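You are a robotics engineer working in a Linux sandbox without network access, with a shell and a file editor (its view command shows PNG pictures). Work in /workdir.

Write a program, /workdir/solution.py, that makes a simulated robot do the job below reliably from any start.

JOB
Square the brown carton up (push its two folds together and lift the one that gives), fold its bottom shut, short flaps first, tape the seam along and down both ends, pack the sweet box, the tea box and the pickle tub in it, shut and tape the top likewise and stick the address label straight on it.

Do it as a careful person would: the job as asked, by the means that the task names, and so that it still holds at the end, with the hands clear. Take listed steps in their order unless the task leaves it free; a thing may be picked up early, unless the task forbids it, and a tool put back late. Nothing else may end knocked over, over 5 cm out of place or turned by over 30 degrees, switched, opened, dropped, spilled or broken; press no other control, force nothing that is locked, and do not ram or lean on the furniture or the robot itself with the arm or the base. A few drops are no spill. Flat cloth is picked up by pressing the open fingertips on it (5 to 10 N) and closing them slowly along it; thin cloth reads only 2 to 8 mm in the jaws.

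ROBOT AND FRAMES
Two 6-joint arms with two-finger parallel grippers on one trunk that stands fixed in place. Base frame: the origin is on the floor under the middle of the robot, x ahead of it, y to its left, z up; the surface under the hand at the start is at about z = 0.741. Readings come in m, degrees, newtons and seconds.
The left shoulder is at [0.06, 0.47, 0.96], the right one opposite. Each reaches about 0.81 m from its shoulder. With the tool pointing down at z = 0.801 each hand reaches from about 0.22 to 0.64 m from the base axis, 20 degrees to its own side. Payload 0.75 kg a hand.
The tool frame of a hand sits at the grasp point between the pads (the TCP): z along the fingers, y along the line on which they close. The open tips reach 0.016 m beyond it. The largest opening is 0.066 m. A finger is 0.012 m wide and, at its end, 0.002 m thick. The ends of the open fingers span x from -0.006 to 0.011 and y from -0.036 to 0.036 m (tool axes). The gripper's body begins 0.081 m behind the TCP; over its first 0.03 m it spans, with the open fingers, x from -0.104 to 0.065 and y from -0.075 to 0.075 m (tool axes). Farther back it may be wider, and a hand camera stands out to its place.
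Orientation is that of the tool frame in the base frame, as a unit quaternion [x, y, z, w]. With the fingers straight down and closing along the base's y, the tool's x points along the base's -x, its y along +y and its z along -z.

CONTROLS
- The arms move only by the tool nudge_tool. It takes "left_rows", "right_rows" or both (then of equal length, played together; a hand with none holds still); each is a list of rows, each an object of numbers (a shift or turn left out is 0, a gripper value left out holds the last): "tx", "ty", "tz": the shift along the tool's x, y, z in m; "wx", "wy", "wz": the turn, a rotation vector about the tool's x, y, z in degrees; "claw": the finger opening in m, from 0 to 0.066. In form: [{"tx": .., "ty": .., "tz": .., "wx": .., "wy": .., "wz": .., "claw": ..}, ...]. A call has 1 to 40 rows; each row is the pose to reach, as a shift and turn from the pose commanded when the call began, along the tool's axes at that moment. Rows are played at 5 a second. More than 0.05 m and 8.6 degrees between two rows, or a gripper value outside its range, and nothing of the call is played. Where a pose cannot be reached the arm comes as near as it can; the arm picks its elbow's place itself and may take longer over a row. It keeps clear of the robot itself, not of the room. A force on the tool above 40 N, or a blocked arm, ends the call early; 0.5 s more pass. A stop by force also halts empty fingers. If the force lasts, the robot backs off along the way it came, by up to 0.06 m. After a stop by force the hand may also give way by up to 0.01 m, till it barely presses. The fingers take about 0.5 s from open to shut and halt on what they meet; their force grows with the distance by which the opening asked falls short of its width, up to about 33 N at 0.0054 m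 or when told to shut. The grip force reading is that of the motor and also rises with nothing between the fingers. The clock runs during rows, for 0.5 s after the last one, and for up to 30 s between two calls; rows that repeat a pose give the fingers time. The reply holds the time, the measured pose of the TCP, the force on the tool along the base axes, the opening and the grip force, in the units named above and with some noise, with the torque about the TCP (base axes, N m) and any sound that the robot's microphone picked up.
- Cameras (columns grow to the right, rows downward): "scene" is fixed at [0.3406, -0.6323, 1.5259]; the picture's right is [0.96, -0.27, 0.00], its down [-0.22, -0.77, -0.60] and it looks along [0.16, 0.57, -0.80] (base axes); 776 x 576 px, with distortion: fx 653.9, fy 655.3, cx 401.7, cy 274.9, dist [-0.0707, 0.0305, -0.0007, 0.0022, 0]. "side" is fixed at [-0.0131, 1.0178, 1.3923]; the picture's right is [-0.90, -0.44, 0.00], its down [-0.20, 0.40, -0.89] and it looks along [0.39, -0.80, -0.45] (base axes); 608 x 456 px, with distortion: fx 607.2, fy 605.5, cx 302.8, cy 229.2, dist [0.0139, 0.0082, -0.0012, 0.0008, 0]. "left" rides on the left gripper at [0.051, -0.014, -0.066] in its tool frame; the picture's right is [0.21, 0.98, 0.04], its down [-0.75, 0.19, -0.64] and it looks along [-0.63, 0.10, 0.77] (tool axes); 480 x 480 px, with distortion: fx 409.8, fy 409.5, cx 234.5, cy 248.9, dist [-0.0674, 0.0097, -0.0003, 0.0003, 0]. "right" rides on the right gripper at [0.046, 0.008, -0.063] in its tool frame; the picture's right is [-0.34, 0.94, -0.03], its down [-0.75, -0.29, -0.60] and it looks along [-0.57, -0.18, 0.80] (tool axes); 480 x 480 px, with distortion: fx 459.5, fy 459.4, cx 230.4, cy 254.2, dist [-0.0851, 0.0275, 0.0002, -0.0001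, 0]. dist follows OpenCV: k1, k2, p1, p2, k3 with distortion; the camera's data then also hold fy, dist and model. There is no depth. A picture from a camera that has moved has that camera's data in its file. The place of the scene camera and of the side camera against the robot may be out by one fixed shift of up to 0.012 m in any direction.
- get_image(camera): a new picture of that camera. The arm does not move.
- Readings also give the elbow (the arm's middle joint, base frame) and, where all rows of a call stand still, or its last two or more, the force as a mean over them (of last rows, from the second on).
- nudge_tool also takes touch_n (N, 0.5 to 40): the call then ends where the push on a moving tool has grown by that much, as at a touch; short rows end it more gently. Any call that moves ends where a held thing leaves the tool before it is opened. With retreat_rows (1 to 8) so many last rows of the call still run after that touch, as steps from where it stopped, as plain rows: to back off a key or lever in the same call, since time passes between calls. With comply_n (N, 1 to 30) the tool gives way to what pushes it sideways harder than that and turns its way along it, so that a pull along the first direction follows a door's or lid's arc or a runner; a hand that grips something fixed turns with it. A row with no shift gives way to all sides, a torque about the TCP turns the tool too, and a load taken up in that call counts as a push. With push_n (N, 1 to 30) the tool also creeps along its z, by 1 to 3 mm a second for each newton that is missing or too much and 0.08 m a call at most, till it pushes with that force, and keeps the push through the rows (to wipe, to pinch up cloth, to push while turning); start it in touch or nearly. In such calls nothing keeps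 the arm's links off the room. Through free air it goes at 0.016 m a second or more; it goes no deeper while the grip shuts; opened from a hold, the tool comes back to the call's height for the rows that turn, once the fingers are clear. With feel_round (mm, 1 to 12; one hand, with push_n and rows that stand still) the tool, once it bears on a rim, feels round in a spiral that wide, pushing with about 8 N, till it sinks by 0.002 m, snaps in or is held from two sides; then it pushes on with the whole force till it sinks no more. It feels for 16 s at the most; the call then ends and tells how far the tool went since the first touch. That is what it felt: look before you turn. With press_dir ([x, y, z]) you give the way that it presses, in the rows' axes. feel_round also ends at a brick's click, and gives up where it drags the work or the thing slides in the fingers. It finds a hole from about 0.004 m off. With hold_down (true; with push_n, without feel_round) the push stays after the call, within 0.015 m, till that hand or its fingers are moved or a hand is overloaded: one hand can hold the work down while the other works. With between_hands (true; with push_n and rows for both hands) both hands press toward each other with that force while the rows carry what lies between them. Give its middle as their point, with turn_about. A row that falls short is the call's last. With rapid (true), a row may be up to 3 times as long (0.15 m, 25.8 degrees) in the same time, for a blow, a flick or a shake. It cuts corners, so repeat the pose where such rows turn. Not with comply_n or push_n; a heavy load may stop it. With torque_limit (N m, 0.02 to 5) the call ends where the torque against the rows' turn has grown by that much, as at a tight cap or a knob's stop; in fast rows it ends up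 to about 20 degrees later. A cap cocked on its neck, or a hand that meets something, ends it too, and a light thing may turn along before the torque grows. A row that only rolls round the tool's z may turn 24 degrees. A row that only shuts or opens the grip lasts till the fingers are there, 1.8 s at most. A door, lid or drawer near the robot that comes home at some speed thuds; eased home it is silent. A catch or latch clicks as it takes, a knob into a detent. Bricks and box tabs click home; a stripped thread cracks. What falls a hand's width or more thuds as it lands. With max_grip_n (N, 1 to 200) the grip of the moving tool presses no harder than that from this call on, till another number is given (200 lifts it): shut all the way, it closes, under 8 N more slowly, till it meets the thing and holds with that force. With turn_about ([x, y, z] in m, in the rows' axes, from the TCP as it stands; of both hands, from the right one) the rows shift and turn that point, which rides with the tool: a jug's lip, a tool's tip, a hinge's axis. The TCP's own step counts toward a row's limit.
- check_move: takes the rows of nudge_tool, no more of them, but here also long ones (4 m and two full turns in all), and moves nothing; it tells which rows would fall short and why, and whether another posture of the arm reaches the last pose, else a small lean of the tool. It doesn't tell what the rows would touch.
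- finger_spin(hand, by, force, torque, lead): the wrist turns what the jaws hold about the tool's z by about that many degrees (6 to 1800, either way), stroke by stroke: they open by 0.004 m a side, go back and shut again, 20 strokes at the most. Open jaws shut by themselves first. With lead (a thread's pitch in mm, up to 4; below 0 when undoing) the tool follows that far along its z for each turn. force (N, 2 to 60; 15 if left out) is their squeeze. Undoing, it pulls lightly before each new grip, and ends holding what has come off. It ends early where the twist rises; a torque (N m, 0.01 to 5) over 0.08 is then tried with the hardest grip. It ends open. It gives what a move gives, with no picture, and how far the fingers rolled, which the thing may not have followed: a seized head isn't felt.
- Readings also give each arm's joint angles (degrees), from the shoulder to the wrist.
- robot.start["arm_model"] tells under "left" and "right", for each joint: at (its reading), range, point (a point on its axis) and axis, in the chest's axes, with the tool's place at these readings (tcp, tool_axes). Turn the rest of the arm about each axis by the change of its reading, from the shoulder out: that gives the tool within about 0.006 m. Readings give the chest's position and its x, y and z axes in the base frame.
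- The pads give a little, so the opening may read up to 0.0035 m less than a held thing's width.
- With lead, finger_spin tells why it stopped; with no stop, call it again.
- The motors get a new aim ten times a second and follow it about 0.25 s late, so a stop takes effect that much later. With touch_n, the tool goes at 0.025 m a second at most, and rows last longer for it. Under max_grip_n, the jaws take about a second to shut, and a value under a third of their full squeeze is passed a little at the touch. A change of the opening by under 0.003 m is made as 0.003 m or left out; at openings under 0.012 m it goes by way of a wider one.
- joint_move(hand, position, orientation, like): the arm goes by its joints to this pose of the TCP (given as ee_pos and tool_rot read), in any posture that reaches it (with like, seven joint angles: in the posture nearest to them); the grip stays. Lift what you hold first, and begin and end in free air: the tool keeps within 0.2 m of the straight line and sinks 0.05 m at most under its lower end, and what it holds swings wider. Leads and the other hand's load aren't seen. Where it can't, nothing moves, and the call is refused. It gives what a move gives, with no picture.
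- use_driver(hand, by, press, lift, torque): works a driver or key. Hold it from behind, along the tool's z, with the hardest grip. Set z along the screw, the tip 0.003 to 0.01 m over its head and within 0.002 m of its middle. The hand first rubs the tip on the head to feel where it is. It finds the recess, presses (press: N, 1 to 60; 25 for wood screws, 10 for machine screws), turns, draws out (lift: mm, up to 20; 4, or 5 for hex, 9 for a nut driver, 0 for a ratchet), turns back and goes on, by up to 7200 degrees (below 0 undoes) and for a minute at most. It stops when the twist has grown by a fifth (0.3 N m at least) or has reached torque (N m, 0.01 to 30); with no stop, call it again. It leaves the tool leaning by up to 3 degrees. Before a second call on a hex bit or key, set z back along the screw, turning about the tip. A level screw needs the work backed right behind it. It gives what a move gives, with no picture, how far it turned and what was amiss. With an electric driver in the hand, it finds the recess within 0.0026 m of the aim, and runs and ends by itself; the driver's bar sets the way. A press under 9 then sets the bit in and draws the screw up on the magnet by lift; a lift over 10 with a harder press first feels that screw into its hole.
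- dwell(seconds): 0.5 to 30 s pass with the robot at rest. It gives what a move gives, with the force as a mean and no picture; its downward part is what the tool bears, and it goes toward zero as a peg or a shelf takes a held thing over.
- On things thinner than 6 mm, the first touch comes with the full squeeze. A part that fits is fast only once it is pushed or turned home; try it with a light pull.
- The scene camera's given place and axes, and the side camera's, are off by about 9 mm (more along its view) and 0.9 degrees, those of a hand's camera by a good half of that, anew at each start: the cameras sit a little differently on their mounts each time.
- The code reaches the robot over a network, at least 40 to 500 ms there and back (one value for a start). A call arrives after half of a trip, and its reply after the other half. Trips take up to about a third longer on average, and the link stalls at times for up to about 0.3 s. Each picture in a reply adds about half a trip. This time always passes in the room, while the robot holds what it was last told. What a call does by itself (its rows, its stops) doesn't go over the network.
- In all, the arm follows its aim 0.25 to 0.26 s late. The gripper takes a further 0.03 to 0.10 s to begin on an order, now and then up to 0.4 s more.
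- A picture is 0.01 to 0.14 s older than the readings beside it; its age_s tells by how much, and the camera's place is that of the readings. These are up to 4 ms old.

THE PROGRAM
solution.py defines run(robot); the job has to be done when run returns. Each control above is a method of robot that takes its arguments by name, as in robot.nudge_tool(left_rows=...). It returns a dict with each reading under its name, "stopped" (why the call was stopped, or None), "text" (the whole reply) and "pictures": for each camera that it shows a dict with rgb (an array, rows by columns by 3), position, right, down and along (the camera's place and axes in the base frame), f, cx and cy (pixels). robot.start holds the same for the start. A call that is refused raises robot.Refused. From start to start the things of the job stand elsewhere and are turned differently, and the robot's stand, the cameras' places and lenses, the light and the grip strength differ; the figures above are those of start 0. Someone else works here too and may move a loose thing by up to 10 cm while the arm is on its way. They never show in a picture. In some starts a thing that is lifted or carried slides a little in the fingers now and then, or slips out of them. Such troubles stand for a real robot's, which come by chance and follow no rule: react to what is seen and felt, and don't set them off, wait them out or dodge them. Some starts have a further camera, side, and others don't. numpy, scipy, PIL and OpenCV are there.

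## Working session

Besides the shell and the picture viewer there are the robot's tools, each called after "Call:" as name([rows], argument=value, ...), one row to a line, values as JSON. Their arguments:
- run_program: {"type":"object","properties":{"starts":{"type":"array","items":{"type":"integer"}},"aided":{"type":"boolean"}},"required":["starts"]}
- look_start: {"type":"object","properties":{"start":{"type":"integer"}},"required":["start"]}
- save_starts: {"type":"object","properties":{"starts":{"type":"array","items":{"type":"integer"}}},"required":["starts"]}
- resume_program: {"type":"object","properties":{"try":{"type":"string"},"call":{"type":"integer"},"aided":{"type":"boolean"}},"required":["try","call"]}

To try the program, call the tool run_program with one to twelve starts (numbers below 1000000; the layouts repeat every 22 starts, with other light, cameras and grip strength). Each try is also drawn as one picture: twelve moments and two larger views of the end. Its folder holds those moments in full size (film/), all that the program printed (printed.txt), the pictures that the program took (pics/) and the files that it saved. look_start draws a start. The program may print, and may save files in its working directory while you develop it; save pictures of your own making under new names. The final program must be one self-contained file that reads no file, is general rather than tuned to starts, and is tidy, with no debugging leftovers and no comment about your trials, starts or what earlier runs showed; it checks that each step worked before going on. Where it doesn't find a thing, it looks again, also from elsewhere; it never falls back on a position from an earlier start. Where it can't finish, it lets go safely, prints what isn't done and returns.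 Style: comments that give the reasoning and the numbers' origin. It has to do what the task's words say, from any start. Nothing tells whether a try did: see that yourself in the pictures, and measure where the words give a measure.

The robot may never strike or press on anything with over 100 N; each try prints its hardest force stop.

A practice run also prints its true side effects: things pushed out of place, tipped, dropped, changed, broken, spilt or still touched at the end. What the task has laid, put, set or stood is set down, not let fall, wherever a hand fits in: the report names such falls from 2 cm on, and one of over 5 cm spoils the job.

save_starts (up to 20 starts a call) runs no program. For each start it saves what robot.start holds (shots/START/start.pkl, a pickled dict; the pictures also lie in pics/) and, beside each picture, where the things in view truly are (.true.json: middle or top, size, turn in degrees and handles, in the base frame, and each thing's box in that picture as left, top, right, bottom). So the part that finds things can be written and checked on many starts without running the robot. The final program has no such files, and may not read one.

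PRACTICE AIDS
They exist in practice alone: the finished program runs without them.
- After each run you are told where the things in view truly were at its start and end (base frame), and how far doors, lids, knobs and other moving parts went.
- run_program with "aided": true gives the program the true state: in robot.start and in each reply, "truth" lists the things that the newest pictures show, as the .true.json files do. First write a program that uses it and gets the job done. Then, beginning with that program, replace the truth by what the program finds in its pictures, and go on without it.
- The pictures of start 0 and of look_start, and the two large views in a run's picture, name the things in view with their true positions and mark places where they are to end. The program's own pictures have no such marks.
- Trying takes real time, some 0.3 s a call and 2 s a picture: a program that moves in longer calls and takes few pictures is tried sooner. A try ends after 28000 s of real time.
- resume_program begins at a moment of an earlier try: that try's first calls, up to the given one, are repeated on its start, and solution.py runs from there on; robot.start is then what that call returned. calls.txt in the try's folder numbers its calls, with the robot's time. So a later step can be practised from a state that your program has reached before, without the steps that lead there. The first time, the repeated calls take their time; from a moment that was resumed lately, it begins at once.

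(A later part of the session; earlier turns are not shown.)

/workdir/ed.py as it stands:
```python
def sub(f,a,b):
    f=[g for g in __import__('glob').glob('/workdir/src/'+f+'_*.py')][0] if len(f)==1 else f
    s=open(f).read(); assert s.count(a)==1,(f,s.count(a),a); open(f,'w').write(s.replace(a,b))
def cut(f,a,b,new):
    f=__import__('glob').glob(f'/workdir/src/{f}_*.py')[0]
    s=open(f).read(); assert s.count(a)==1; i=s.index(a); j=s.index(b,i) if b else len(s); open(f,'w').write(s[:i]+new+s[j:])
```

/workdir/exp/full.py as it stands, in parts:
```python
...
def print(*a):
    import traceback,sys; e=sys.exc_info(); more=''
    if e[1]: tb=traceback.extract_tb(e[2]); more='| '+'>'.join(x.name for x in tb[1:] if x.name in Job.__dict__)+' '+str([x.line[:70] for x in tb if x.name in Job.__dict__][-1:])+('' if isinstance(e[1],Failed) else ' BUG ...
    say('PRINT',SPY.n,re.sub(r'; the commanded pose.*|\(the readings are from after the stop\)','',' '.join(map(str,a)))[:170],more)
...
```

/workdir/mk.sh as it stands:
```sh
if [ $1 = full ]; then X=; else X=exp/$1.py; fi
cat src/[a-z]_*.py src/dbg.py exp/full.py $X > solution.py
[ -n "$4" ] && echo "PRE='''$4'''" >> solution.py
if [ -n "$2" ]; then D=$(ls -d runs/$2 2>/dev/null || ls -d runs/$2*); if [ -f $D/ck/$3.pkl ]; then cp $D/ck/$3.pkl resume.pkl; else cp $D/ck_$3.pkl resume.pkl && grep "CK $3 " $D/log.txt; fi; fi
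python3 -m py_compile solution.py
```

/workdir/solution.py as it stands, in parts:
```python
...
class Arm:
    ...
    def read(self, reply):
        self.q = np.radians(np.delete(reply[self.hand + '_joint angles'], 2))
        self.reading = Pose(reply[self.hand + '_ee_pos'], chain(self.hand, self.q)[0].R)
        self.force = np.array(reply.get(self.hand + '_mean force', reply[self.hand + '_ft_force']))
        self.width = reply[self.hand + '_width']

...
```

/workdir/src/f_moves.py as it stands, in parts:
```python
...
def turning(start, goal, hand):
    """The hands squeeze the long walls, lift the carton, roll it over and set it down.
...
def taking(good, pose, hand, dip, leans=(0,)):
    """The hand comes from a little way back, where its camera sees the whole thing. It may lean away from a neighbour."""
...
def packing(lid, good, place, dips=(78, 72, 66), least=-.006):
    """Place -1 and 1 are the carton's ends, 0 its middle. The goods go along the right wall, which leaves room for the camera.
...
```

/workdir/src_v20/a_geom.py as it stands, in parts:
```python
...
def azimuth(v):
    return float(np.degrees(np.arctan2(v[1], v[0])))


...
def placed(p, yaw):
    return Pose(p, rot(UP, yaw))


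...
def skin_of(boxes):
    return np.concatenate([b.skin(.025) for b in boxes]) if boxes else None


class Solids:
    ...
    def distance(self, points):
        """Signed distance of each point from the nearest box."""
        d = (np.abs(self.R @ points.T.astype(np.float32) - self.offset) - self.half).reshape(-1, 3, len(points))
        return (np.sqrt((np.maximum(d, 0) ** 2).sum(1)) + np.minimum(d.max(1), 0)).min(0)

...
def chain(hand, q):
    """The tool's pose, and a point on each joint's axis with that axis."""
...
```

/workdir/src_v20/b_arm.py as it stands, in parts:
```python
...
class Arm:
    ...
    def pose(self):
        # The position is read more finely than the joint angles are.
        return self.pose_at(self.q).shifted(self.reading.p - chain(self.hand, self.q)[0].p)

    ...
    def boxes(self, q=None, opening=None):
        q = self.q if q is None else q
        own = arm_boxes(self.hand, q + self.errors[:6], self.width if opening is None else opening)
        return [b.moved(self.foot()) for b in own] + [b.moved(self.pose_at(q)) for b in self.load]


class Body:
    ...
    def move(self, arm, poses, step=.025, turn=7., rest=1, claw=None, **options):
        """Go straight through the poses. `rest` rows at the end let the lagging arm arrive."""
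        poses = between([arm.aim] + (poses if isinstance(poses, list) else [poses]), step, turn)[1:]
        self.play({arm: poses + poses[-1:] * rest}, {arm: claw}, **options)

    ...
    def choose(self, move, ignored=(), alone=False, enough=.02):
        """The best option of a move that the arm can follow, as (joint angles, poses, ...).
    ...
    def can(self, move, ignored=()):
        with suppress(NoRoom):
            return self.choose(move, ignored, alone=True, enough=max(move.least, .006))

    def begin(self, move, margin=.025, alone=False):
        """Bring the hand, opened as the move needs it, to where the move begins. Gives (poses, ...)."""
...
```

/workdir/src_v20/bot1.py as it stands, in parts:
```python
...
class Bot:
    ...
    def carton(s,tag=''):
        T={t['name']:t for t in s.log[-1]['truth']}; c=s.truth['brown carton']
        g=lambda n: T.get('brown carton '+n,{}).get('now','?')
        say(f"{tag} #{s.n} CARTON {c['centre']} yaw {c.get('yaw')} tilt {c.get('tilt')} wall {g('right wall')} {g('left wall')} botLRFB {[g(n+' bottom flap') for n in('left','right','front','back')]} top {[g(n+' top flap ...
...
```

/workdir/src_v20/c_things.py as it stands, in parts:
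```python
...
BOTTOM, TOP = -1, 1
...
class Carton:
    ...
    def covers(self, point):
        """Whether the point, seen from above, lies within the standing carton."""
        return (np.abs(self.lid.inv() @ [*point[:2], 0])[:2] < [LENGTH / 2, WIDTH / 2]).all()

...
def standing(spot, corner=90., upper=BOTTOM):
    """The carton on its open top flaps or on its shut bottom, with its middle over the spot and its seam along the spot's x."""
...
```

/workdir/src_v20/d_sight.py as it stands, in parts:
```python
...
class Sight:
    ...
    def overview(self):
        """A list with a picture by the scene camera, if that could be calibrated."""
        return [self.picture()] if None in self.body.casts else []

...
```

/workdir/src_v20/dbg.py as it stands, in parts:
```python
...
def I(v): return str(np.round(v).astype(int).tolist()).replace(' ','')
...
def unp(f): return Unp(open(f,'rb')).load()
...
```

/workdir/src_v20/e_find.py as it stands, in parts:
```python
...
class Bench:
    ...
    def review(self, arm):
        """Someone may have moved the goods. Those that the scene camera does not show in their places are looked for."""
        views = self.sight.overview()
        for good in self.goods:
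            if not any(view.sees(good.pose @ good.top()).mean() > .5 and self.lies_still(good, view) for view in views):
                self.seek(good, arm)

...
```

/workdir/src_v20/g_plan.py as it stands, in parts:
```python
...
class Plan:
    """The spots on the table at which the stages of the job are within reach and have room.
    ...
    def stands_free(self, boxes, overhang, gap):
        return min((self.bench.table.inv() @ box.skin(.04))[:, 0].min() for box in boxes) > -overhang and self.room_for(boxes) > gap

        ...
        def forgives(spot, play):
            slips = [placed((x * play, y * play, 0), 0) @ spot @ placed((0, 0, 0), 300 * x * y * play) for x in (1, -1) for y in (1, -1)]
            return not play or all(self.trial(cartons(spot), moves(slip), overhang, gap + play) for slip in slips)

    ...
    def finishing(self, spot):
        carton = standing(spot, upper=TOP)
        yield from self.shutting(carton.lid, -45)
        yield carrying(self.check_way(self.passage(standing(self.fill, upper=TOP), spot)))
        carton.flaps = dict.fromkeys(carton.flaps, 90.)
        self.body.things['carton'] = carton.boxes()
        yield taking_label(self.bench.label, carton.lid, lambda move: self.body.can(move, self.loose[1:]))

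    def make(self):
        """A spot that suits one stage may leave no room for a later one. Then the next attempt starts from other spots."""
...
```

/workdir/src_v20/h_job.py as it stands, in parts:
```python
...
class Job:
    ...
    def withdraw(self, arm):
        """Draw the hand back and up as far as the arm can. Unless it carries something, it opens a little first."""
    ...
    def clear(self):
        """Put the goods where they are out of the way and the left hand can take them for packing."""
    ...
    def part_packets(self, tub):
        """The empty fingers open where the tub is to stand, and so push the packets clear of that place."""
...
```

```bash
cd /workdir && cat src/b_arm.py; cat an/replan.py; cat ed.py
```

```text
# ======================================================================== moving

SAG = np.radians([0, .16, .13, 1., .15, 0])       # how far the soft joints yield, per N m
GIVE = np.radians([.67, .3, .23, .8, .26, 1.])    # the same under a push, which the motors do not offset
ROW_KEYS = ('tx', 'ty', 'tz', 'wx', 'wy', 'wz')


class Arm:
    """One arm's state. Poses are true ones: the readings, corrected by `errors`."""

    def __init__(self, hand):
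        self.hand = hand
        # Joint offsets (6, rad), shift and tilt of the arm's foot (3 + 3), and of its camera (3 + 3).
        self.errors = np.zeros(18)
        self.drag = np.zeros(6)         # -1..1: which way each joint's friction last held it back
        self.trim = np.zeros(3)         # added to the aim where the hand came to rest beside it
        self.idle = True                # it may be moved out of the other arm's way
        self.carry(False)

    def carry(self, holding, load=(), weight=(0., TIP)):
        """Note what the hand holds: its boxes, and its weight (N) with the point where that acts, in tool axes."""
        self.holding, self.load, self.weight = holding, load, weight
        self.grasp = self.width if holding else 0.

    def foot(self):
        base = shoulder(self.hand)
        return Pose(base + self.errors[6:9], from_vec(self.errors[9:12])) @ Pose(-base)

    def pose_at(self, q):
        return self.foot() @ chain(self.hand, q + self.errors[:6])[0]

    def solve(self, pose, flip):
        q = inverse(self.hand, self.foot().inv() @ pose, flip)
        return None if q is None else q - self.errors[:6]

    def read(self, reply):
        self.q = np.radians(np.delete(reply[self.hand + '_joint angles'], 2))
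        self.reading = Pose(reply[self.hand + '_ee_pos'], chain(self.hand, self.q)[0].R)
        self.force = np.array(reply.get(self.hand + '_mean force', reply[self.hand + '_ft_force']))
        self.width = reply[self.hand + '_width']

    @property
    def pose(self):
        # The position is read more finely than the joint angles are.
        return self.pose_at(self.q).shifted(self.reading.p - chain(self.hand, self.q)[0].p)

    def order_for(self, q, ease=1.):
        """The pose to order so that the joints, which sag and stick, come to rest at q."""
        self.drag = ease * np.clip(self.drag + np.degrees(q - self.aim_q) / .4, -1, 1)
        self.aim_q = q
        torque = gravity_torques(self.hand, q)
        friction = np.radians([.2, .12 + .064 * abs(torque[1]), .36, .16, .14, .24])
        lift = GIVE * push_torques(self.hand, q, self.weight[0] * UP, self.weight[1])
        return chain(self.hand, q - SAG * torque + lift + self.drag * friction)[0]

    @property
    def flipped(self):
        return self.aim_q[4] + self.errors[4] < 0

    def pressing(self, pose, force, at=TIP):
        """The aim under which the soft arm stays at `pose` while its point `at` exerts `force`."""
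        q = self.solve(pose, self.flipped)
        if q is None:
            raise OutOfReach(f'the {self.hand} arm does not reach')
        return self.pose_at(q + GIVE * push_torques(self.hand, q, force, at))

    def take_stock(self):
        """After a stop the robot orders the pose that it measures, and sags from there."""
        self.aim, self.aim_q, self.drag, self.trim = self.pose, self.q, np.zeros(6), np.zeros(3)
        self.order = self.order_for(self.q)

    def follow(self, poses, flip):
        """Joint angles along the poses in one posture, or None where it does not reach them smoothly."""
        path = []
        for pose in poses:
            q = self.solve(pose, flip)
            # A straight wrist or elbow is avoided: there a small step needs a large turn of the joints.
            if q is None or (q < JOINT_LOW + .05).any() or (q > JOINT_HIGH - .05).any() or abs(q[4]) < .12 or q[2] < .5:
                return None
            if path and np.abs(q - path[-1]).max() > .9:
                return None
            path.append(q)

    def clearance(self, q, opening, solids, finger_solids=None, load=None):
        """The least gap between the arm and the solids. The fingers may be given solids of their own."""
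        tool, joints, _ = chain(self.hand, q + self.errors[:6])
        tool = self.foot() @ tool
        links = link_points(joints)
        gaps = solids.distance(np.concatenate([links, tool @ BODY_POINTS]))
        gaps[:len(links)] -= LINK_RADIUS
        near = finger_points(round(opening, 3))
        if load is not None:
            near = np.concatenate([near, load])
        return float(min(gaps.min(), (finger_solids or solids).distance(tool @ near).min()))

    def boxes(self, q=None, opening=None):
        q = self.q if q is None else q
        own = arm_boxes(self.hand, q + self.errors[:6], self.width if opening is None else opening)
        return [b.moved(self.foot()) for b in own] + [b.moved(self.pose_at(q)) for b in self.load]


class Body:
    """Both arms: straight moves by rows, and moves by the joints round what is in the way."""

    def __init__(self, robot):
        self.robot = robot
        self.left, self.right = self.arms = Arm('left'), Arm('right')
        self.things = {}                # name: boxes of all that the arms have to keep clear of
        self.scene_errors = np.zeros(6)     # shift and tilt of the scene camera
        self.casts = {}                 # each camera's colour cast, under its arm (None for the scene camera)
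        self.chance = np.random.default_rng(0)
        self.heard = ''                 # the sounds since this was last emptied
        self.note(robot.start)
        for arm in self.arms:
            arm.take_stock()

    def note(self, reply):
        """Take in a reply. Gives why the call fell short, if it did."""
        self.reply = reply
        self.heard += str(reply.get('heard') or '')
        stop = str(reply.get('stopped') or '')
        # Less than this is within what the soft joints give anyway.
        if any(float(m) > .008 or float(deg) > 5 for m, deg in re.findall(r'short by ([\d.]+) m and ([\d.]+) degrees', reply.get('text', ''))):
            stop = stop or 'out of reach'
        for arm in self.arms:
            arm.read(reply)
            if stop:
                arm.take_stock()
        for arm in self.arms:
            if arm.width < arm.grasp - .012 or arm.holding and f'({arm.hand} hand): the held thing left' in stop:
                name = arm.holding.name
                arm.carry(False)
                raise Missed(f'the {name} slipped out of the hand')
        return stop

    def other(self, arm):
        return self.right if arm is self.left else self.left

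    def solids(self, arm=None, without=(), extra=()):
        """What stands in the room; for an arm, the other arm as well."""
        boxes = TRUNK + [b for name, bs in self.things.items() if name not in without for b in bs] + list(extra)
        return Solids(boxes + (self.other(arm).boxes() if arm else []))

    def play(self, rows, claws, ease=1., **options):
        """Play one pose a row for each arm in `rows`."""
        first, count = 0, len(next(iter(rows.values())))
        while first < count:
            angles = {arm: [arm.solve(pose.shifted(arm.trim), arm.flipped)
                            for pose in poses[first:first + 40]] for arm, poses in rows.items()}
            if any(q is None or (q < JOINT_LOW).any() or (q > JOINT_HIGH).any() for path in angles.values() for q in path):
                raise OutOfReach('an arm does not reach')
            call = {}
            for arm, path in angles.items():
                start = arm.order.inv()
                steps = [start @ arm.order_for(q, ease) for q in path]
                arm.order, arm.aim = arm.order @ steps[-1], rows[arm][first + len(path) - 1]
                call[arm.hand + '_rows'] = [
                    dict(zip(ROW_KEYS, [*s.p.tolist(), *np.degrees(to_vec(s.R)).tolist()])) for s in steps]
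                if claws.get(arm) is not None:
                    for row, claw in zip(call[arm.hand + '_rows'], np.broadcast_to(claws[arm], count)[first:]):
                        row['claw'] = float(claw)
            stop = self.note(self.robot.nudge_tool(**call, **options))
            # Card that slides off both fingers is reported as lost even if the hand only pushed it.
            if slid := re.search(r'in row (\d+) .* the held thing left', stop):
                first += int(slid[1])
                self.move_both({arm: [poses[first - 1]] for arm, poses in rows.items()}, rest=0)
            elif stop:
                raise Stopped(f'a move was stopped: {stop}')
            else:
                first += 40

    def move(self, arm, poses, step=.025, turn=7., rest=1, claw=None, **options):
        """Go straight through the poses. `rest` rows at the end let the lagging arm arrive."""
        poses = between([arm.aim] + (poses if isinstance(poses, list) else [poses]), step, turn)[1:]
        self.play({arm: poses + poses[-1:] * rest}, {arm: claw}, **options)

    def move_both(self, ways, step=.025, turn=7., rest=1, **options):
        """As move, for both arms in step; `ways` gives each as many poses."""
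        rows = {arm: [arm.aim] for arm in ways}
        for goals in zip(*ways.values()):
            pairs = [(rows[arm][-1], goal) for arm, goal in zip(ways, goals)]
            n = max(len(between(pair, step, turn)) - 1 for pair in pairs)
            for arm, (a, b) in zip(ways, pairs):
                rows[arm] += [a.toward(b, k / n) for k in range(1, n + 1)]
        self.play({arm: r[1:] + r[-1:] * rest for arm, r in rows.items()}, {}, **options)

    def grip(self, arm, opening, **options):
        self.move(arm, arm.aim, rest=3, claw=opening, **options)
        return arm.width

    def settle(self, *arms):
        """Take out most of what the hands, in free air, still lie off their aims."""
        for arm in arms:
            arm.trim = np.clip(arm.trim + .75 * (arm.aim.p - arm.pose.p), -.012, .012)
        self.move_both({arm: [arm.aim] for arm in arms})

    def creep(self, arm, goal, stages=3):
        """Go straight to the goal in stages, and before each take out what the hand lies beside its line."""
        start, way = arm.aim, unit(goal.p - arm.aim.p)
        for k in range(1, stages + 1):
            off = arm.aim.p - arm.pose.p
            arm.trim = np.clip(arm.trim + .75 * (off - way * (off @ way)), -.012, .012)
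            self.move(arm, start.toward(goal, k / stages), step=.008)

    def wait(self, seconds):
        self.note(self.robot.dwell(seconds=seconds))

    def route(self, arm, goal, margin):
        """Joint angles to pass on the way to `goal`: none, or the shortest free one of many random detours."""
        solids, load, start = self.solids(arm), skin_of(arm.load), arm.q
        lever = np.array([.6, .6, .45, .2, .25, .14]) + (.1 if arm.load else 0)    # metres swept per radian

        def gap(q):
            return arm.clearance(q, arm.width, solids, load=load)

        ends = [(q, gap(q) - .002) for q in (start, goal)]

        def free(a, b):
            n = int(norm((b - a) * lever) / .02) + 2
            for k in sorted(range(1, n + 1), key=lambda k: -(k & -k)):      # coarse steps first
                q = a + (b - a) * k / n
                # The ends may lie nearer to things than the margin; it grows with the way from them.
                if gap(q) < min(margin, *(g + growth * norm((q - end) * lever) for end, g in ends)):
                    return False
            return True

        def detour(q):
            return np.clip(q + self.chance.normal([0, -.3, -.1, 0, 0, 0], [.3, .25, .3, .4, .4, .4]) * self.chance.uniform(.2, 1.5),
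                           JOINT_LOW + .1, JOINT_HIGH - .1)

        def way_out(q):
            """The roomiest of some places to which the hand can go straight from q."""
            paths = [arm.follow([arm.pose_at(q).back(.03).shifted(shift)], q[4] + arm.errors[4] < 0) for shift in self.chance.normal(.04 * UP, .04, (60, 3))]
            return max([q] + [path[0] for path in paths if path is not None and free(q, path[0])], key=gap)

        def cost(way):
            """What is carried may slip anywhere, so it is best kept low over the table."""
            path = [start, *way, goal]
            fall = Solids(self.things['table']).distance(np.array([arm.pose_at(q).p for q in path])).max() if arm.holding else 0
            return np.linalg.norm(np.diff(path, axis=0) * lever, axis=1).sum() + 3 * fall

        for count, growth in ((0, .12), (40, .12), (100, .12), (300, .06), (600, .03)):
            first, last = ([way_out(start)], [way_out(goal)]) if count > 40 else ([], [])
            ways = [[]] + [[detour(start + (goal - start) * self.chance.random())] for _ in range(count)]
            ways += [[detour(start), detour(goal)] for _ in range(count)]
            ways = [first + w + last for w in ways if all(q[2] > .5 and abs(q[4]) > .1 and chain(arm.hand, q)[1][3, 0] > .1 for q in w)]
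            for way in sorted(ways, key=cost):
                if all(free(a, b) for a, b in zip([start, *way], [*way, goal])):
                    return way
        raise NoRoom(f'no free way for the {arm.hand} arm')

    def go(self, arm, goal, margin=.03):
        """Move by the joints, through free air, to the joint angles `goal`."""
        arm.trim = np.zeros(3)
        for q in self.route(arm, goal, margin) + [goal]:
            self.swing(arm, q)

    def swing(self, arm, q, depth=0):
        """If the joints' direct way bulges by 0.2 m or sinks by 0.05 m, joint_move refuses it or takes another.

        So a way is halved if it comes anywhere near that, where possible at a point with a bent wrist.
        """
        path = np.linspace(arm.q, q, 11)
        way = np.array([arm.pose_at(angles).p for angles in path])
        bulge = np.linalg.norm(way - np.linspace(way[0], way[-1], len(way)), axis=1).max()
        if bulge < .12 and way[[0, -1], 2].min() - way[:, 2].min() < .03:
            with suppress(self.robot.Refused):
                return self.turn_joints(arm, q)
        if depth == 4:
            raise Failed(f'the {arm.hand} arm finds no way on')
        for angles in (max(path[[5, 4, 6]], key=lambda angles: min(abs(angles[4]), .2)), q):
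            self.swing(arm, angles, depth + 1)

    def turn_joints(self, arm, q):
        arm.aim_q = arm.q
        order = arm.order_for(q)
        reply = self.robot.joint_move(hand=arm.hand, position=order.p.tolist(), like=np.insert(np.degrees(q), 2, 0).tolist(),
                                      orientation=Rotation.from_matrix(order.R).as_quat().tolist())
        arm.aim, arm.order = arm.pose_at(q), order
        if self.note(reply):
            raise Stopped(f'the {arm.hand} arm was stopped on its way')

    def park(self, arm):
        """Fold the arm up over its own side of the trunk, out of the other's way."""
        self.go(arm, np.radians([5, -35, 105, 0, 85, 0]))
        arm.idle = True

    def choose(self, move, ignored=(), alone=False, enough=.02):
        """The best option of a move that the arm can follow, as (joint angles, poses, ...).

        Costs count in metres of clearance, and more clearance than `enough` earns nothing.
        """
        arm, best, best_score = getattr(self, move.hand), None, -np.inf
        solids = [self.solids(None if alone else arm, (*ignored, *move.ignores, *more)) for more in ((), move.touches)]
        load = skin_of(move.load)
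        for option in sorted(move.options, key=lambda o: o[0]):
            if enough - option[0] <= best_score:
                break
            poses = between(option[1], .04, 12.)
            for flip in (False, True):
                path = arm.follow(poses, flip)
                if path is None:
                    continue
                cost = option[0] + .0005 * np.abs(path[0] - arm.q).max() + .02 * max(0., .45 - np.abs(path[:, 4]).min())
                gap = enough
                for q in path[::-1]:
                    gap = min(gap, arm.clearance(q, move.opening, *solids, load))
                    if gap < move.least or gap - cost <= best_score:
                        break
                else:
                    best, best_score = (path, *option[1:]), gap - cost
        if best is None:
            raise NoRoom(f'the {arm.hand} arm finds no room for its move')
        return best

    def can(self, move, ignored=()):
        with suppress(NoRoom):
            return self.choose(move, ignored, alone=True, enough=max(move.least, .006))

    def begin(self, move, margin=.025, alone=False):
        """Bring the hand, opened as the move needs it, to where the move begins. Gives (poses, ...)."""
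        arm = getattr(self, move.hand)
        other = self.other(arm)
        try:
            path, *chosen = self.choose(move, alone=alone or other.idle)
        except NoRoom:
            # The shapes that stand for the arm and the things are some millimetres too large.
            move.least -= .007
            path, *chosen = self.choose(move, alone=alone or other.idle)
        if other.idle:
            passing = [*np.linspace(arm.q, path[0], 12), *path]
            if min(arm.clearance(q, OPEN, Solids(other.boxes()), load=skin_of(arm.load)) for q in passing) < .05:
                self.park(other)
        if not arm.holding and abs(arm.width - move.opening) > .003:
            self.grip(arm, move.opening)
        self.go(arm, path[0], margin)
        arm.idle = False
        return chosen


class Move:
    """The ways in which a hand can do something, as options of (cost, poses, ...).

    The whole arm may come near the things that it `ignores`; the fingers and their load may
    also come near those that it `touches`. To all else the gap is to be `least` or more.
    """

    def __init__(self, hand, opening, options, ignores=(), touches=(), load=(), least=.003):
        self.hand, self.opening, self.options = hand, opening, options
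        self.ignores, self.touches, self.load, self.least = ignores, touches, load, least
from dev import *
src=open('src/g_plan.py').read().replace("        if best is None:","        LOG.append((what.split()[0]+what.split()[-1][0],7-len(plays),round(time.process_time()-T0)))\n        if best is None:")
import dev; dev.LOG=LOG=[]; exec(src,dev.__dict__)
for d in sys.argv[1:]:
    J=unp('runs/'+d+'/ck_s2.pkl')[2]; P=dev.Plan(J.bench); LOG.clear(); dev.T0=time.process_time()
    try: P.make()
    except Failed as e: print(e)
    print(int(d.split('start')[1])%22,d,LOG,' '.join(f'{n} {I([*s.p[:2]*1e3,azimuth(s.R[:,0])])}' for n,s in vars(P).items() if isinstance(s,Pose)),flush=True)
def sub(f,a,b):
    f=[g for g in __import__('glob').glob('/workdir/src/'+f+'_*.py')][0] if len(f)==1 else f
    s=open(f).read(); assert s.count(a)==1,(f,s.count(a),a); open(f,'w').write(s.replace(a,b))
def cut(f,a,b,new):
    f=__import__('glob').glob(f'/workdir/src/{f}_*.py')[0]
    s=open(f).read(); assert s.count(a)==1; i=s.index(a); j=s.index(b,i) if b else len(s); open(f,'w').write(s[:i]+new+s[j:])
```

```bash
cd /workdir && grep -n "def find(self, what" -A 26 final_v18.py; grep -n "def taking\b" -B2 -A16 src/f_moves.py; grep -n "def packing" -A22 src/f_moves.py; grep -n "def turning" -A26 src/f_moves.py; grep -n "TAKING_DIPS\|^LEANS" src/*.py; grep -n "def review" -A14 src/e_find.py
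```

```text
2040:    def find(self, what, spots, cartons, moves, overhang, gap=.012):
2041-        """Among the first spots that will do, the one from which the carton may stray farthest."""
2042-        def forgives(spot, play):
2043-            slips = [placed((x * play, y * play, 0), 0) @ spot @ placed((0, 0, 0), 300 * x * y * play) for x in (1, -1) for y in (1, -1)]
2044-            return not play or all(self.trial(cartons(spot), moves(slip), overhang, gap + play) for slip in slips)
2045-
2046-        best, plays = None, [0, .005, .01, .014]
2047-        for spot in itertools.islice(filter(lambda spot: self.trial(cartons(spot), moves(spot), overhang, gap), spots), 30):
2048-            while plays and forgives(spot, plays[0]):
2049-                best, plays = spot, plays[1:]
2050-            if not plays:
2051-                break
2052-        if best is None:
2053-            raise Failed(f'there is no room on the table to {what}')
2054-        self.swept += self.trial(cartons(best), moves(best), overhang, gap)()
2055-        return best
2056-
2057-    def shutting(self, lid, rest):
2058-        yield far_short(lid)
2059-        yield steadying(lid)
2060-        yield taping(lid, self.bench.gun)
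2061-        yield from (near_short(lid), wringing(lid, rest), far_long(lid, wrung(rest)), near_long(lid, rest))
2062-
2063-    def squaring(self, spot):
2064-        yield creasing(bent(spot, 90).lid)
2065-        yield from (raising(None, spot), bending(spot))
2066-        yield carrying(self.check_way(self.passage(bent(spot, 90), self.bottom)))
403-
404-
405:def taking(good, pose, hand, dip, leans=(0,)):
406-    """The hand comes from a little way back, where its camera sees the whole thing. It may lean away from a neighbour."""
407-    options = []
408-    for same, lean in itertools.product(alike(good, pose), leans):
409-        hold = same @ good_hold(good, dip).turned(EX, lean, UP * (good.size[2] - .019))
410-        options.append((abs(lean) * .002, [lifted(hold, .07).shifted(-.04 * (sind(dip) + cosd(dip)) * same.R[:, 0]), lifted(hold, .035), hold]))
411-    return Move(hand, OPEN, options, [good.name], ['table'], least=0.)
412-
413-
414-def packing(lid, good, place, dips=(78, 72, 66), least=-.006):
415-    """Place -1 and 1 are the carton's ends, 0 its middle. The goods go along the right wall, which leaves room for the camera.
416-
417-    The gripper is nearly as wide as the carton is long, so it leans to set a packet down at an end, on its inner edge first.
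418-    It may brush the flaps, which yield.
419-    """
420-    options = []
421-    for dip, play, lean in itertools.product(dips, (.007, .016, .028), (20, 24) if place else (0,)):
414:def packing(lid, good, place, dips=(78, 72, 66), least=-.006):
415-    """Place -1 and 1 are the carton's ends, 0 its middle. The goods go along the right wall, which leaves room for the camera.
416-
417-    The gripper is nearly as wide as the carton is long, so it leans to set a packet down at an end, on its inner edge first.
418-    It may brush the flaps, which yield.
419-    """
420-    options = []
421-    for dip, play, lean in itertools.product(dips, (.007, .016, .028), (20, 24) if place else (0,)):
422-        floor = lid @ [place * (.038 + good.size[1] / 2), (good.size[0] - WIDTH) / 2 + play, BOARD * (.5 + abs(place)) - 2 * CREASE[FRONT]]
423-        low = (placed(floor, azimuth(-lid.R[:, 1])) @ good_hold(good, dip)).turned(lid.R[:, 1], -place * lean, floor - lid.R[:, 0] * place * good.size[1] / 2)
424-        over = low.shifted(lid.R @ [-place * .012, .006, .06])
425-        options.append((lean * 2e-4 - dip * 2e-4, [over.shifted(lid.R @ [-place * .02, .02, .13]), over, low], dip))
426-    return Move('left', good.size[1], options, [good.name], ['table'], least=least)
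427-
428-
429-PINCH = .016            # how far the fingers reach over the label's free end
430-LABEL_SIDE = .03        # the leaflet shows it beside the seam, lengthwise
431-
432-
433-def label_axes(pitch, swerve, roll):
434-    """Tool axes, in the label's, with the jaws' faces parallel to its width."""
435-    return rot(EY, pitch) @ pointing(heading(swerve), 0, roll)
436-
369:def turning(start, goal, hand):
370-    """The hands squeeze the long walls, lift the carton, roll it over and set it down.
371-
372-    The shut left fingers are only a pivot. The open right ones turn the carton, and they
373-    hold it by friction only while they stand nearly square to the wall.
374-    """
375-    stages = axle_way(start, goal)
376-    if hand == 'left':
377-        manners = [((swerve + dip) * 5e-4, [pointing(heading(swerve - 90), dip, 180)] * len(stages)) for swerve in (18, 30, 42) for dip in (18, 28)]
378-    else:
379-        manners = [(abs(first) * 2e-4, [rot(EX, -dip) @ rot(EY, first + way_round * roll) @ pointing(EY, 0) for _, roll, dip in stages])
380-                   for way_round in (1, -1) for first in (0, 20, -20)]
381-    options = []
382-    for cost, turns in manners:
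383-        way = [with_tip(axle @ (EY * SIDE[hand] * (WIDTH / 2 + BOARD + .001)), axle.R @ R) for (axle, _, _), R in zip(stages, turns)]
384-        options.append((cost, [way[0].back(.025), *way, way[-1].back(.025)], [-SIDE[hand] * axle.R[:, 1] for axle, _, _ in stages]))
385-    return Move(hand, 0. if hand == 'left' else OPEN, options, CARD)
386-
387-
388-# ------------------------------------------------------------------------ goods and label
389-
390-GENTLE = 10.                            # N: holds the goods, and light cartons bear it
391-TAKING_DIPS = (75, 62, 50, 40)          # the flatter the hand, the farther it reaches
392-LEANS = (0, 10, -10, 18, -18)
393-
394-
395-def good_hold(good, dip):
src/f_moves.py:391:TAKING_DIPS = (75, 62, 50, 40)          # the flatter the hand, the farther it reaches
src/f_moves.py:392:LEANS = (0, 10, -10, 18, -18)
src/h_job.py:179:        for dip in filter(lambda dip: self.body.can(taking(good, good.pose, arm.hand, dip, LEANS)), TAKING_DIPS):
src/h_job.py:197:            return self.body.can(taking(good, pose, 'left', TAKING_DIPS[1]))
159:    def review(self, arm):
160-        """Someone may have moved the goods. Those that the scene camera does not show in their places are looked for."""
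161-        views = self.sight.overview()
162-        for good in self.goods:
163-            if not any(view.sees(good.pose @ good.top()).mean() > .5 and self.lies_still(good, view) for view in views):
164-                self.seek(good, arm)
165-
166-    def gun_overturned(self, arm):
167-        """Find the gun after a fall. If it lies on its hub, it is entered by its handle as though it lay the right way up."""
168-        gun, sight = self.gun, self.sight
169-        with suppress(Failed):
170-            self.seek(gun, arm)
171-            if sight.share(sight.look(arm, gun.pose @ gun.hub, .3, dip=75), gun.colour, gun.pose @ disc(gun.hub, .025)) > .75:
172-                return False
173-        handle = Handle(gun.name, gun.colour, (.12, .018, .043))
```

```bash
cd /workdir && cat > e99.py <<'EOF'
from ed import sub, cut
sub('g','''        """Among the first spots that will do, and some between them, the one from which the carton may stray farthest."""
''','''        """Among the first spots that will do, the one from which the carton may stray farthest.

        Where that is less than 5 mm, spots between those of the grid are tried as well.
        """
''')
cut('g','''        best, plays = None, [0, .002''','''        if best is None:''','''        def roomiest(candidates, plays):
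            found = None
            for spot in candidates:
                while plays and forgives(spot, plays[0]):
                    found, plays = spot, plays[1:]
                if not plays:
                    break
            return found

        first, again = itertools.tee(itertools.islice(filter(will_do, spots), 30))
        best = roomiest(first, [.005, .01, .014])
        if best is None:
            tight = list(again)
            best = roomiest(itertools.chain(tight, filter(will_do, map(beside, (tight * 60)[:60]))), [0, .002, .004, .006])
''')
sub('g','''        """Whether a good that lies so is out of the way, and the left hand can take it while the carton stands to be filled."""
        if self.keep_out.distance(skin_of(good.boxes(pose))).min() < (.012 if pose is good.pose else .02):
''','''        """Whether a good that lies so is out of the way, and the left hand can take it while the carton stands to be filled.

        More is asked of a new place than of the present one, as the good will not come to lie exactly there.
        """
        gap, steepest = (.012, 75) if pose is good.pose else (.02, 78)
        if self.keep_out.distance(skin_of(good.boxes(pose))).min() < gap:
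''')
sub('g','for dip in (78, 66))','for dip in (steepest, PACKING_DIPS[-1]))')
sub('f','''LEANS = (0, 10''','''PACKING_DIPS = (78, 72, 66)
LEANS = (0, 10''')
sub('f','dips=(78, 72, 66), least=-.006','dips=PACKING_DIPS, least=-.006')
sub('e','''    def review(self, arm):''','''    def review(self, goods, arm):''')
sub('e','''        views = self.sight.overview()
        for good in self.goods:
            if not any(view.sees''','''        views = self.sight.overview()
        for good in goods:
            if not any(view.sees''')
sub('h','''    def clear(self):
        """Put the goods where''','''    def clear(self, only=None):
        """Put the goods where''')
sub('h','''        for _ in range(10):
            self.bench.review(self.left)
            waiting = [good for good in self.bench.goods if''','''        goods = [only] if only else self.bench.goods
        for _ in range(10):
            self.bench.review(goods, self.left)
            waiting = [good for good in goods if''')
sub('h','''        body, bench, arm, lid = self.body, self.bench, self.left, self.bench.carton.lid
        if bench.carton.covers(good.pose.p):
            return
        if not place:
            self.part_packets(good)
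        dip = body.choose(packing(lid, good, place), alone=True)[2]
''','''        def dips():
            return [dip for dip in PACKING_DIPS if body.can(taking(good, good.pose, 'left', dip, LEANS)) and body.can(packing(lid, good, place, [dip]))]

        body, bench, arm, lid = self.body, self.bench, self.left, self.bench.carton.lid
        if bench.carton.covers(good.pose.p):
            return
        if not dips():
            self.clear(good)
        if not place:
            self.part_packets(good)
        dip = body.choose(packing(lid, good, place, dips() or PACKING_DIPS), alone=True)[2]
''')
sub('h','body.begin(turning(bench.carton, goal, arm.hand)) for','body.begin(turning(bench.carton, goal, arm.hand), alone=True) for')
sub('h','''        self.body.move(arm, away)
        thing.home, arm.idle = None, True
''','''        thing.home, arm.idle = None, True
        try:
            self.body.move(arm, away)
        except (OutOfReach, Stopped):
            self.withdraw(arm)
''')
EOF
./py e99.py && grep -n "def overview" -A14 src/d_sight.py && ls runs | grep "^097" && cat dryall.sh
```

```text
253:    def overview(self):
254-        """A list with a picture by the scene camera, if that could be calibrated."""
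255-        return [self.picture()] if None in self.body.casts else []
256-
257-    def look(self, arm, target, distance, swerve=0., dip=60., roll=None):
258-        """A picture of `target` by the hand's camera, as nearly as the arm can from the given side.
259-
260-        swerve: how far the view's heading departs from that of the arm; roll: 180 has the camera under the hand.
261-        """
262-        body, side, options = self.body, SIDE[arm.hand], []
263-        rolls = [(abs(d) * 5e-5, roll + d) for d in (0, -20, 20)] if roll is not None else [(0, r) for r in range(45, 360, 45)]
264-        for turn, lower, (cost, r) in itertools.product((0, -15, 15, -30, 30), (0, 8, 16, 24, 32, -8), rolls):
265-            along = heading(azimuth(target - shoulder(arm.hand)) + side * (swerve + turn))
266-            along = along * cosd(dip - lower) - UP * sind(dip - lower)
267-            # The fingers fill the picture's lower corners, so the target is put above its middle.
097_start316
097_start330
097_start331
097_start332
097_start333
097_start335
097_start337
097_start338
097_start340
097_start345
097_start350
097_start360
# sh dryall.sh "flags" layouts...
F=$1; shift; rm -f /tmp/dry_*.txt
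echo $@ | tr ' ' '\n' | xargs -P2 -I{} sh -c "./py an/dry.py {} $F > /tmp/dry_{}.txt 2>&1"
for k in $@; do cat /tmp/dry_$k.txt | cut -c1-330; done
```

```bash
cd /workdir && cat > an/replan.py <<'EOF'
from dev import *
import dev
for d in sys.argv[1:]:
    J=unp('runs/'+d+'/ck_s2.pkl')[2]; P=dev.Plan(J.bench); T0=time.process_time()
    try: P.make()
    except Failed as e: print(e)
    print(int(d.split('start')[1])%22,d,round(time.process_time()-T0),' '.join(f'{n} {I([*s.p[:2]*1e3,azimuth(s.R[:,0])])}' for n,s in vars(P).items() if isinstance(s,Pose)),flush=True)
EOF
(./py an/replan.py 097_start316 097_start330 097_start331 097_start332 097_start333 097_start335 > /tmp/r1.txt 2>&1 &
./py an/replan.py 097_start337 097_start338 097_start340 097_start345 097_start350 097_start360 > /tmp/r2.txt 2>&1; wait); cat /tmp/r1.txt /tmp/r2.txt
```

```text
8 097_start316 89 bottom [340,-40,-18] bend [360,-60,-65] flat [364,-140,-88] fill [360,40,-10] top [340,-120,-48]
0 097_start330 11 bottom [428,-60,-32] bend [428,-60,-65] flat [468,-160,-72] fill [388,-20,5] top [428,-40,-25]
1 097_start331 14 bottom [400,-60,-25] bend [400,-80,-65] flat [423,-162,-72] fill [360,-40,5] top [400,-40,-25]
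2 097_start332 38 bottom [380,-100,-25] bend [360,-60,-58] flat [400,-180,-64] fill [340,-60,5] top [380,-100,-32]
3 097_start333 15 bottom [400,-60,-25] bend [400,-60,-65] flat [440,-120,-80] fill [380,-20,5] top [400,-40,-25]
5 097_start335 12 bottom [396,-60,-25] bend [416,-60,-65] flat [456,-140,-72] fill [376,-20,5] top [416,-40,-25]
7 097_start337 48 bottom [400,-60,-25] bend [360,-100,-50] flat [420,-180,-72] fill [340,-60,-2] top [400,-80,-18]
8 097_start338 92 bottom [340,-40,-18] bend [360,-60,-65] flat [360,-160,-87] fill [360,40,-10] top [340,-160,-55]
10 097_start340 24 bottom [456,-100,-32] bend [456,-60,-65] flat [469,-194,-70] fill [416,20,5] top [456,-40,-32]
15 097_start345 51 bottom [400,-60,-25] bend [380,-100,-65] flat [420,-160,-57] fill [360,-20,-10] top [400,-40,-25]
20 097_start350 91 bottom [360,-100,-32] bend [360,-60,-65] flat [420,-200,-72] fill [340,0,-2] top [380,-120,-40]
8 097_start360 107 bottom [340,-60,-18] bend [380,-40,-65] flat [360,-160,-87] fill [360,20,-10] top [340,-120,-48]
```

```bash
cd /workdir && cat an/plays.py; cat dev.py | head -30; for r in 316 338 360 337; do grep -m1 -i "spots\|bottom \[" runs/097_start$r/log.txt | cut -c1-220; done
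```

```text
from dev import *
import re as _re
ds=[d for g in sys.argv[1:] for d in glob.glob('runs/'+g)]
ds.sort(key=lambda d:int(d.split('start')[1])%22)
for d in ds:
    try: J=unp(d+'/ck_s2.pkl')[2]
    except Exception as e: continue
    P=J.plan; out=[]; flat=J.bench.carton
    def play(spot,cartons,moves,overhang,gap=.012):
        best=-1
        for p in (0,.0025,.005,.01,.014):
            slips=[placed((x*p,y*p,0),0)@spot@placed((0,0,0),300*x*y*p) for x in(1,-1) for y in(1,-1)]
            if all(P.trial(cartons(spot),moves(s),overhang,gap+p) for s in slips[:4 if p else 1]): best=p*1e3
            else: break
        return best
    out=[play(P.bottom,lambda s:[standing(s)],lambda s:P.shutting(standing(s).lid,0),.02),
         play(P.bend,lambda s:[bent(s,c) for c in(33,90,135)],P.squaring,.02),
         play(P.fill,lambda s:[splayed(s)],P.filling,.035,.008),
         play(P.top,lambda s:[standing(s,upper=TOP)],P.finishing,.02),
         play(P.top,lambda s:[standing(s,upper=TOP)],lambda s:P.shutting(standing(s,upper=TOP).lid,-45),.02)]
    print(int(d.split('start')[1])%22,d[5:],'bottom,bend,fill,top,topshut',out,I([*P.top.p[:2]*1e3,azimuth(P.top.R[:,0])]),flush=True)
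"""from dev import * : loads the sources into this namespace (offline analysis)"""
import sys,glob,os
_src=''.join(open(f).read() for f in sorted(glob.glob('/workdir/src/[a-z]_*.py'))+['/workdir/src/dbg.py'])
_cwd=os.getcwd(); os.makedirs('/tmp/mock',exist_ok=True); os.chdir('/tmp/mock'); exec(compile(_src,'src','exec')); os.chdir(_cwd)
def ck(run,n):
    g=glob.glob(f'/workdir/runs/{run}'+('' if run[-1]=='/' else '*')+f'/ck/{n}.pkl'); assert n>0
    return unp(g[0]) if g else ck(run,n-1)
def runlog(run): return pickle.load(open(glob.glob(f'/workdir/runs/{run}'+('' if run[-1]=='/' else '*')+'/log.pkl')[0],'rb'))
say=print
import json
def truth(n):
    T={}
    for f in glob.glob(f'/workdir/shots/{n}/pics/*.true.json'):
        for t in json.load(open(f))['things']: T[t['name']]=t
    return T
def shot(n): return pickle.load(open(f'/workdir/shots/{n}/start.pkl','rb'))
LAY=pickle.load(open('/workdir/an/lay.pkl','rb'))
class Rb:
    def __init__(s,start): s.start=start
def views_of(run,upto=10**9):
    """body and the Views of a run"""
    L=runlog(run); b=Body(Rb(L[0]['reply'])); V=[]
    for e in L[1:upto]:
        if e['kind']=='get_image':
            (c,p),=e['reply']['pictures'].items(); v=View(p,b,getattr(b,c,None)); v.n=e['n']; v.truth={t['name']:t for t in e['reply'].get('truth') or []}; V.append(v)
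        else: b.note(e['reply'])
    return b,V
def shot_view(n):
    s=shot(n); b=Body(Rb(s)); return b,View(s['pictures']['scene'],b)
def mont(ims,cols,w,name='/workdir/v/a.png'):
bottom [340,-40,-18] bend [360,-60,-65] flat [362,-158,-88] fill [360,40,-10] top [343,-106,-46]
bottom [340,-40,-18] bend [360,-60,-65] flat [360,-160,-87] fill [360,40,-10] top [334,-157,-53]
bottom [340,-60,-18] bend [380,-40,-65] flat [360,-160,-87] fill [360,20,-10] top [342,-113,-44]
bottom [400,-60,-25] bend [360,-100,-50] flat [420,-180,-72] fill [351,-52,16] top [400,-80,-18]
```

```bash
cd /workdir && cat > an/top8.py <<'EOF'
from dev import *
for d,xyz in (('097_start316',[(340,-120,-47.5),(343,-106,-46)]),('097_start338',[(340,-160,-55),(334,-157,-53)]),('097_start360',[(340,-120,-47.5),(342,-113,-44)])):
    J=unp('runs/'+d+'/ck_s2.pkl')[2]; P=J.plan
    for x,y,a in xyz:
        spot=placed((x/1e3,y/1e3,J.bench.height),a)
        for p in (0,.002,.004,.006):
            res=[]
            for s in [placed((i*p,j*p,0),0)@spot@placed((0,0,0),300*i*j*p) for i in(1,-1) for j in(1,-1)]:
                c=standing(spot,upper=TOP); bad=[]
                if not P.stands_free(c.boxes(),.02,.012+p): bad.append('free')
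                P.body.things['carton']=c.boxes()
                try:
                  for n,m in zip('far_short steady tape near_short wring far_long near_long carry label'.split(),P.finishing(s)):
                    if not P.body.can(m,P.loose[1:]): bad.append(n)
                except Failed as e: bad.append(str(e)[:20])
                res.append(','.join(bad) or '-')
            print(d,(x,y,a),p,res,flush=True)
EOF
./py an/top8.py
```

```text
097_start316 (340, -120, -47.5) 0 ['-', '-', '-', '-']
097_start316 (340, -120, -47.5) 0.002 ['-', '-', '-', '-']
097_start316 (340, -120, -47.5) 0.004 ['-', '-', '-', '-']
097_start316 (340, -120, -47.5) 0.006 ['-', '-', '-', 'near_long']
097_start316 (343, -106, -46) 0 ['-', '-', '-', '-']
097_start316 (343, -106, -46) 0.002 ['-', '-', '-', '-']
097_start316 (343, -106, -46) 0.004 ['-', '-', '-', '-']
097_start316 (343, -106, -46) 0.006 ['-', '-', 'tape', '-']
097_start338 (340, -160, -55) 0 ['-', '-', '-', '-']
097_start338 (340, -160, -55) 0.002 ['-', '-', '-', '-']
097_start338 (340, -160, -55) 0.004 ['-', '-', '-', '-']
097_start338 (340, -160, -55) 0.006 ['-', 'carry', '-', '-']
097_start338 (334, -157, -53) 0 ['-', '-', '-', '-']
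097_start338 (334, -157, -53) 0.002 ['-', '-', '-', '-']
097_start338 (334, -157, -53) 0.004 ['-', '-', '-', '-']
097_start338 (334, -157, -53) 0.006 ['-', '-', '-', '-']
097_start360 (340, -120, -47.5) 0 ['-', '-', '-', '-']
097_start360 (340, -120, -47.5) 0.002 ['-', '-', '-', '-']
097_start360 (340, -120, -47.5) 0.004 ['-', '-', '-', '-']
097_start360 (340, -120, -47.5) 0.006 ['-', '-', '-', 'near_long']
097_start360 (342, -113, -44) 0 ['-', '-', '-', '-']
097_start360 (342, -113, -44) 0.002 ['-', '-', '-', '-']
097_start360 (342, -113, -44) 0.004 ['-', '-', '-', '-']
097_start360 (342, -113, -44) 0.006 ['-', '-', '-', '-']
```

```bash
cd /workdir && timeout 570 sh dryall.sh "-r" 0 2 | tail -50
```

```text
0 OK bottom [433,-60,-32] bend [433,-60,-65] flat [473,-160,-72] fill [393,20,-10] top [433,-40,-25] | t=1180 n=522 cpu=32
2 OK bottom [400,-100,-25] bend [360,-60,-58] flat [400,-180,-64] fill [333,-72,1] top [380,-100,-25] | t=1190 n=524 cpu=53
```

```bash
cd /workdir && cp -r src src_v21 && rm -f resume.pkl && cat src/[a-z]_*.py > final_v21.py && cp final_v21.py solution.py && python3 -c "
import ast;ast.parse(open('solution.py').read())
for n in range(400,424): print(n,n%22,end=' | ')"; df -h /workdir | tail -1; du -sh runs
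```

```text
400 4 | 401 5 | 402 6 | 403 7 | 404 8 | 405 9 | 406 10 | 407 11 | 408 12 | 409 13 | 410 14 | 411 15 | 412 16 | 413 17 | 414 18 | 415 19 | 416 20 | 417 21 | 418 0 | 419 1 | 420 2 | 421 3 | 422 4 | 423 5 | /dev/vda        252G   23G   60G  28% /
20G	runs
```

```bash
cd /workdir && rm -f resume.pkl; sh mk.sh full; ls -la solution.py
```

```text
-rw-r--r-- 1 agent agent 169423 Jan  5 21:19 solution.py
```

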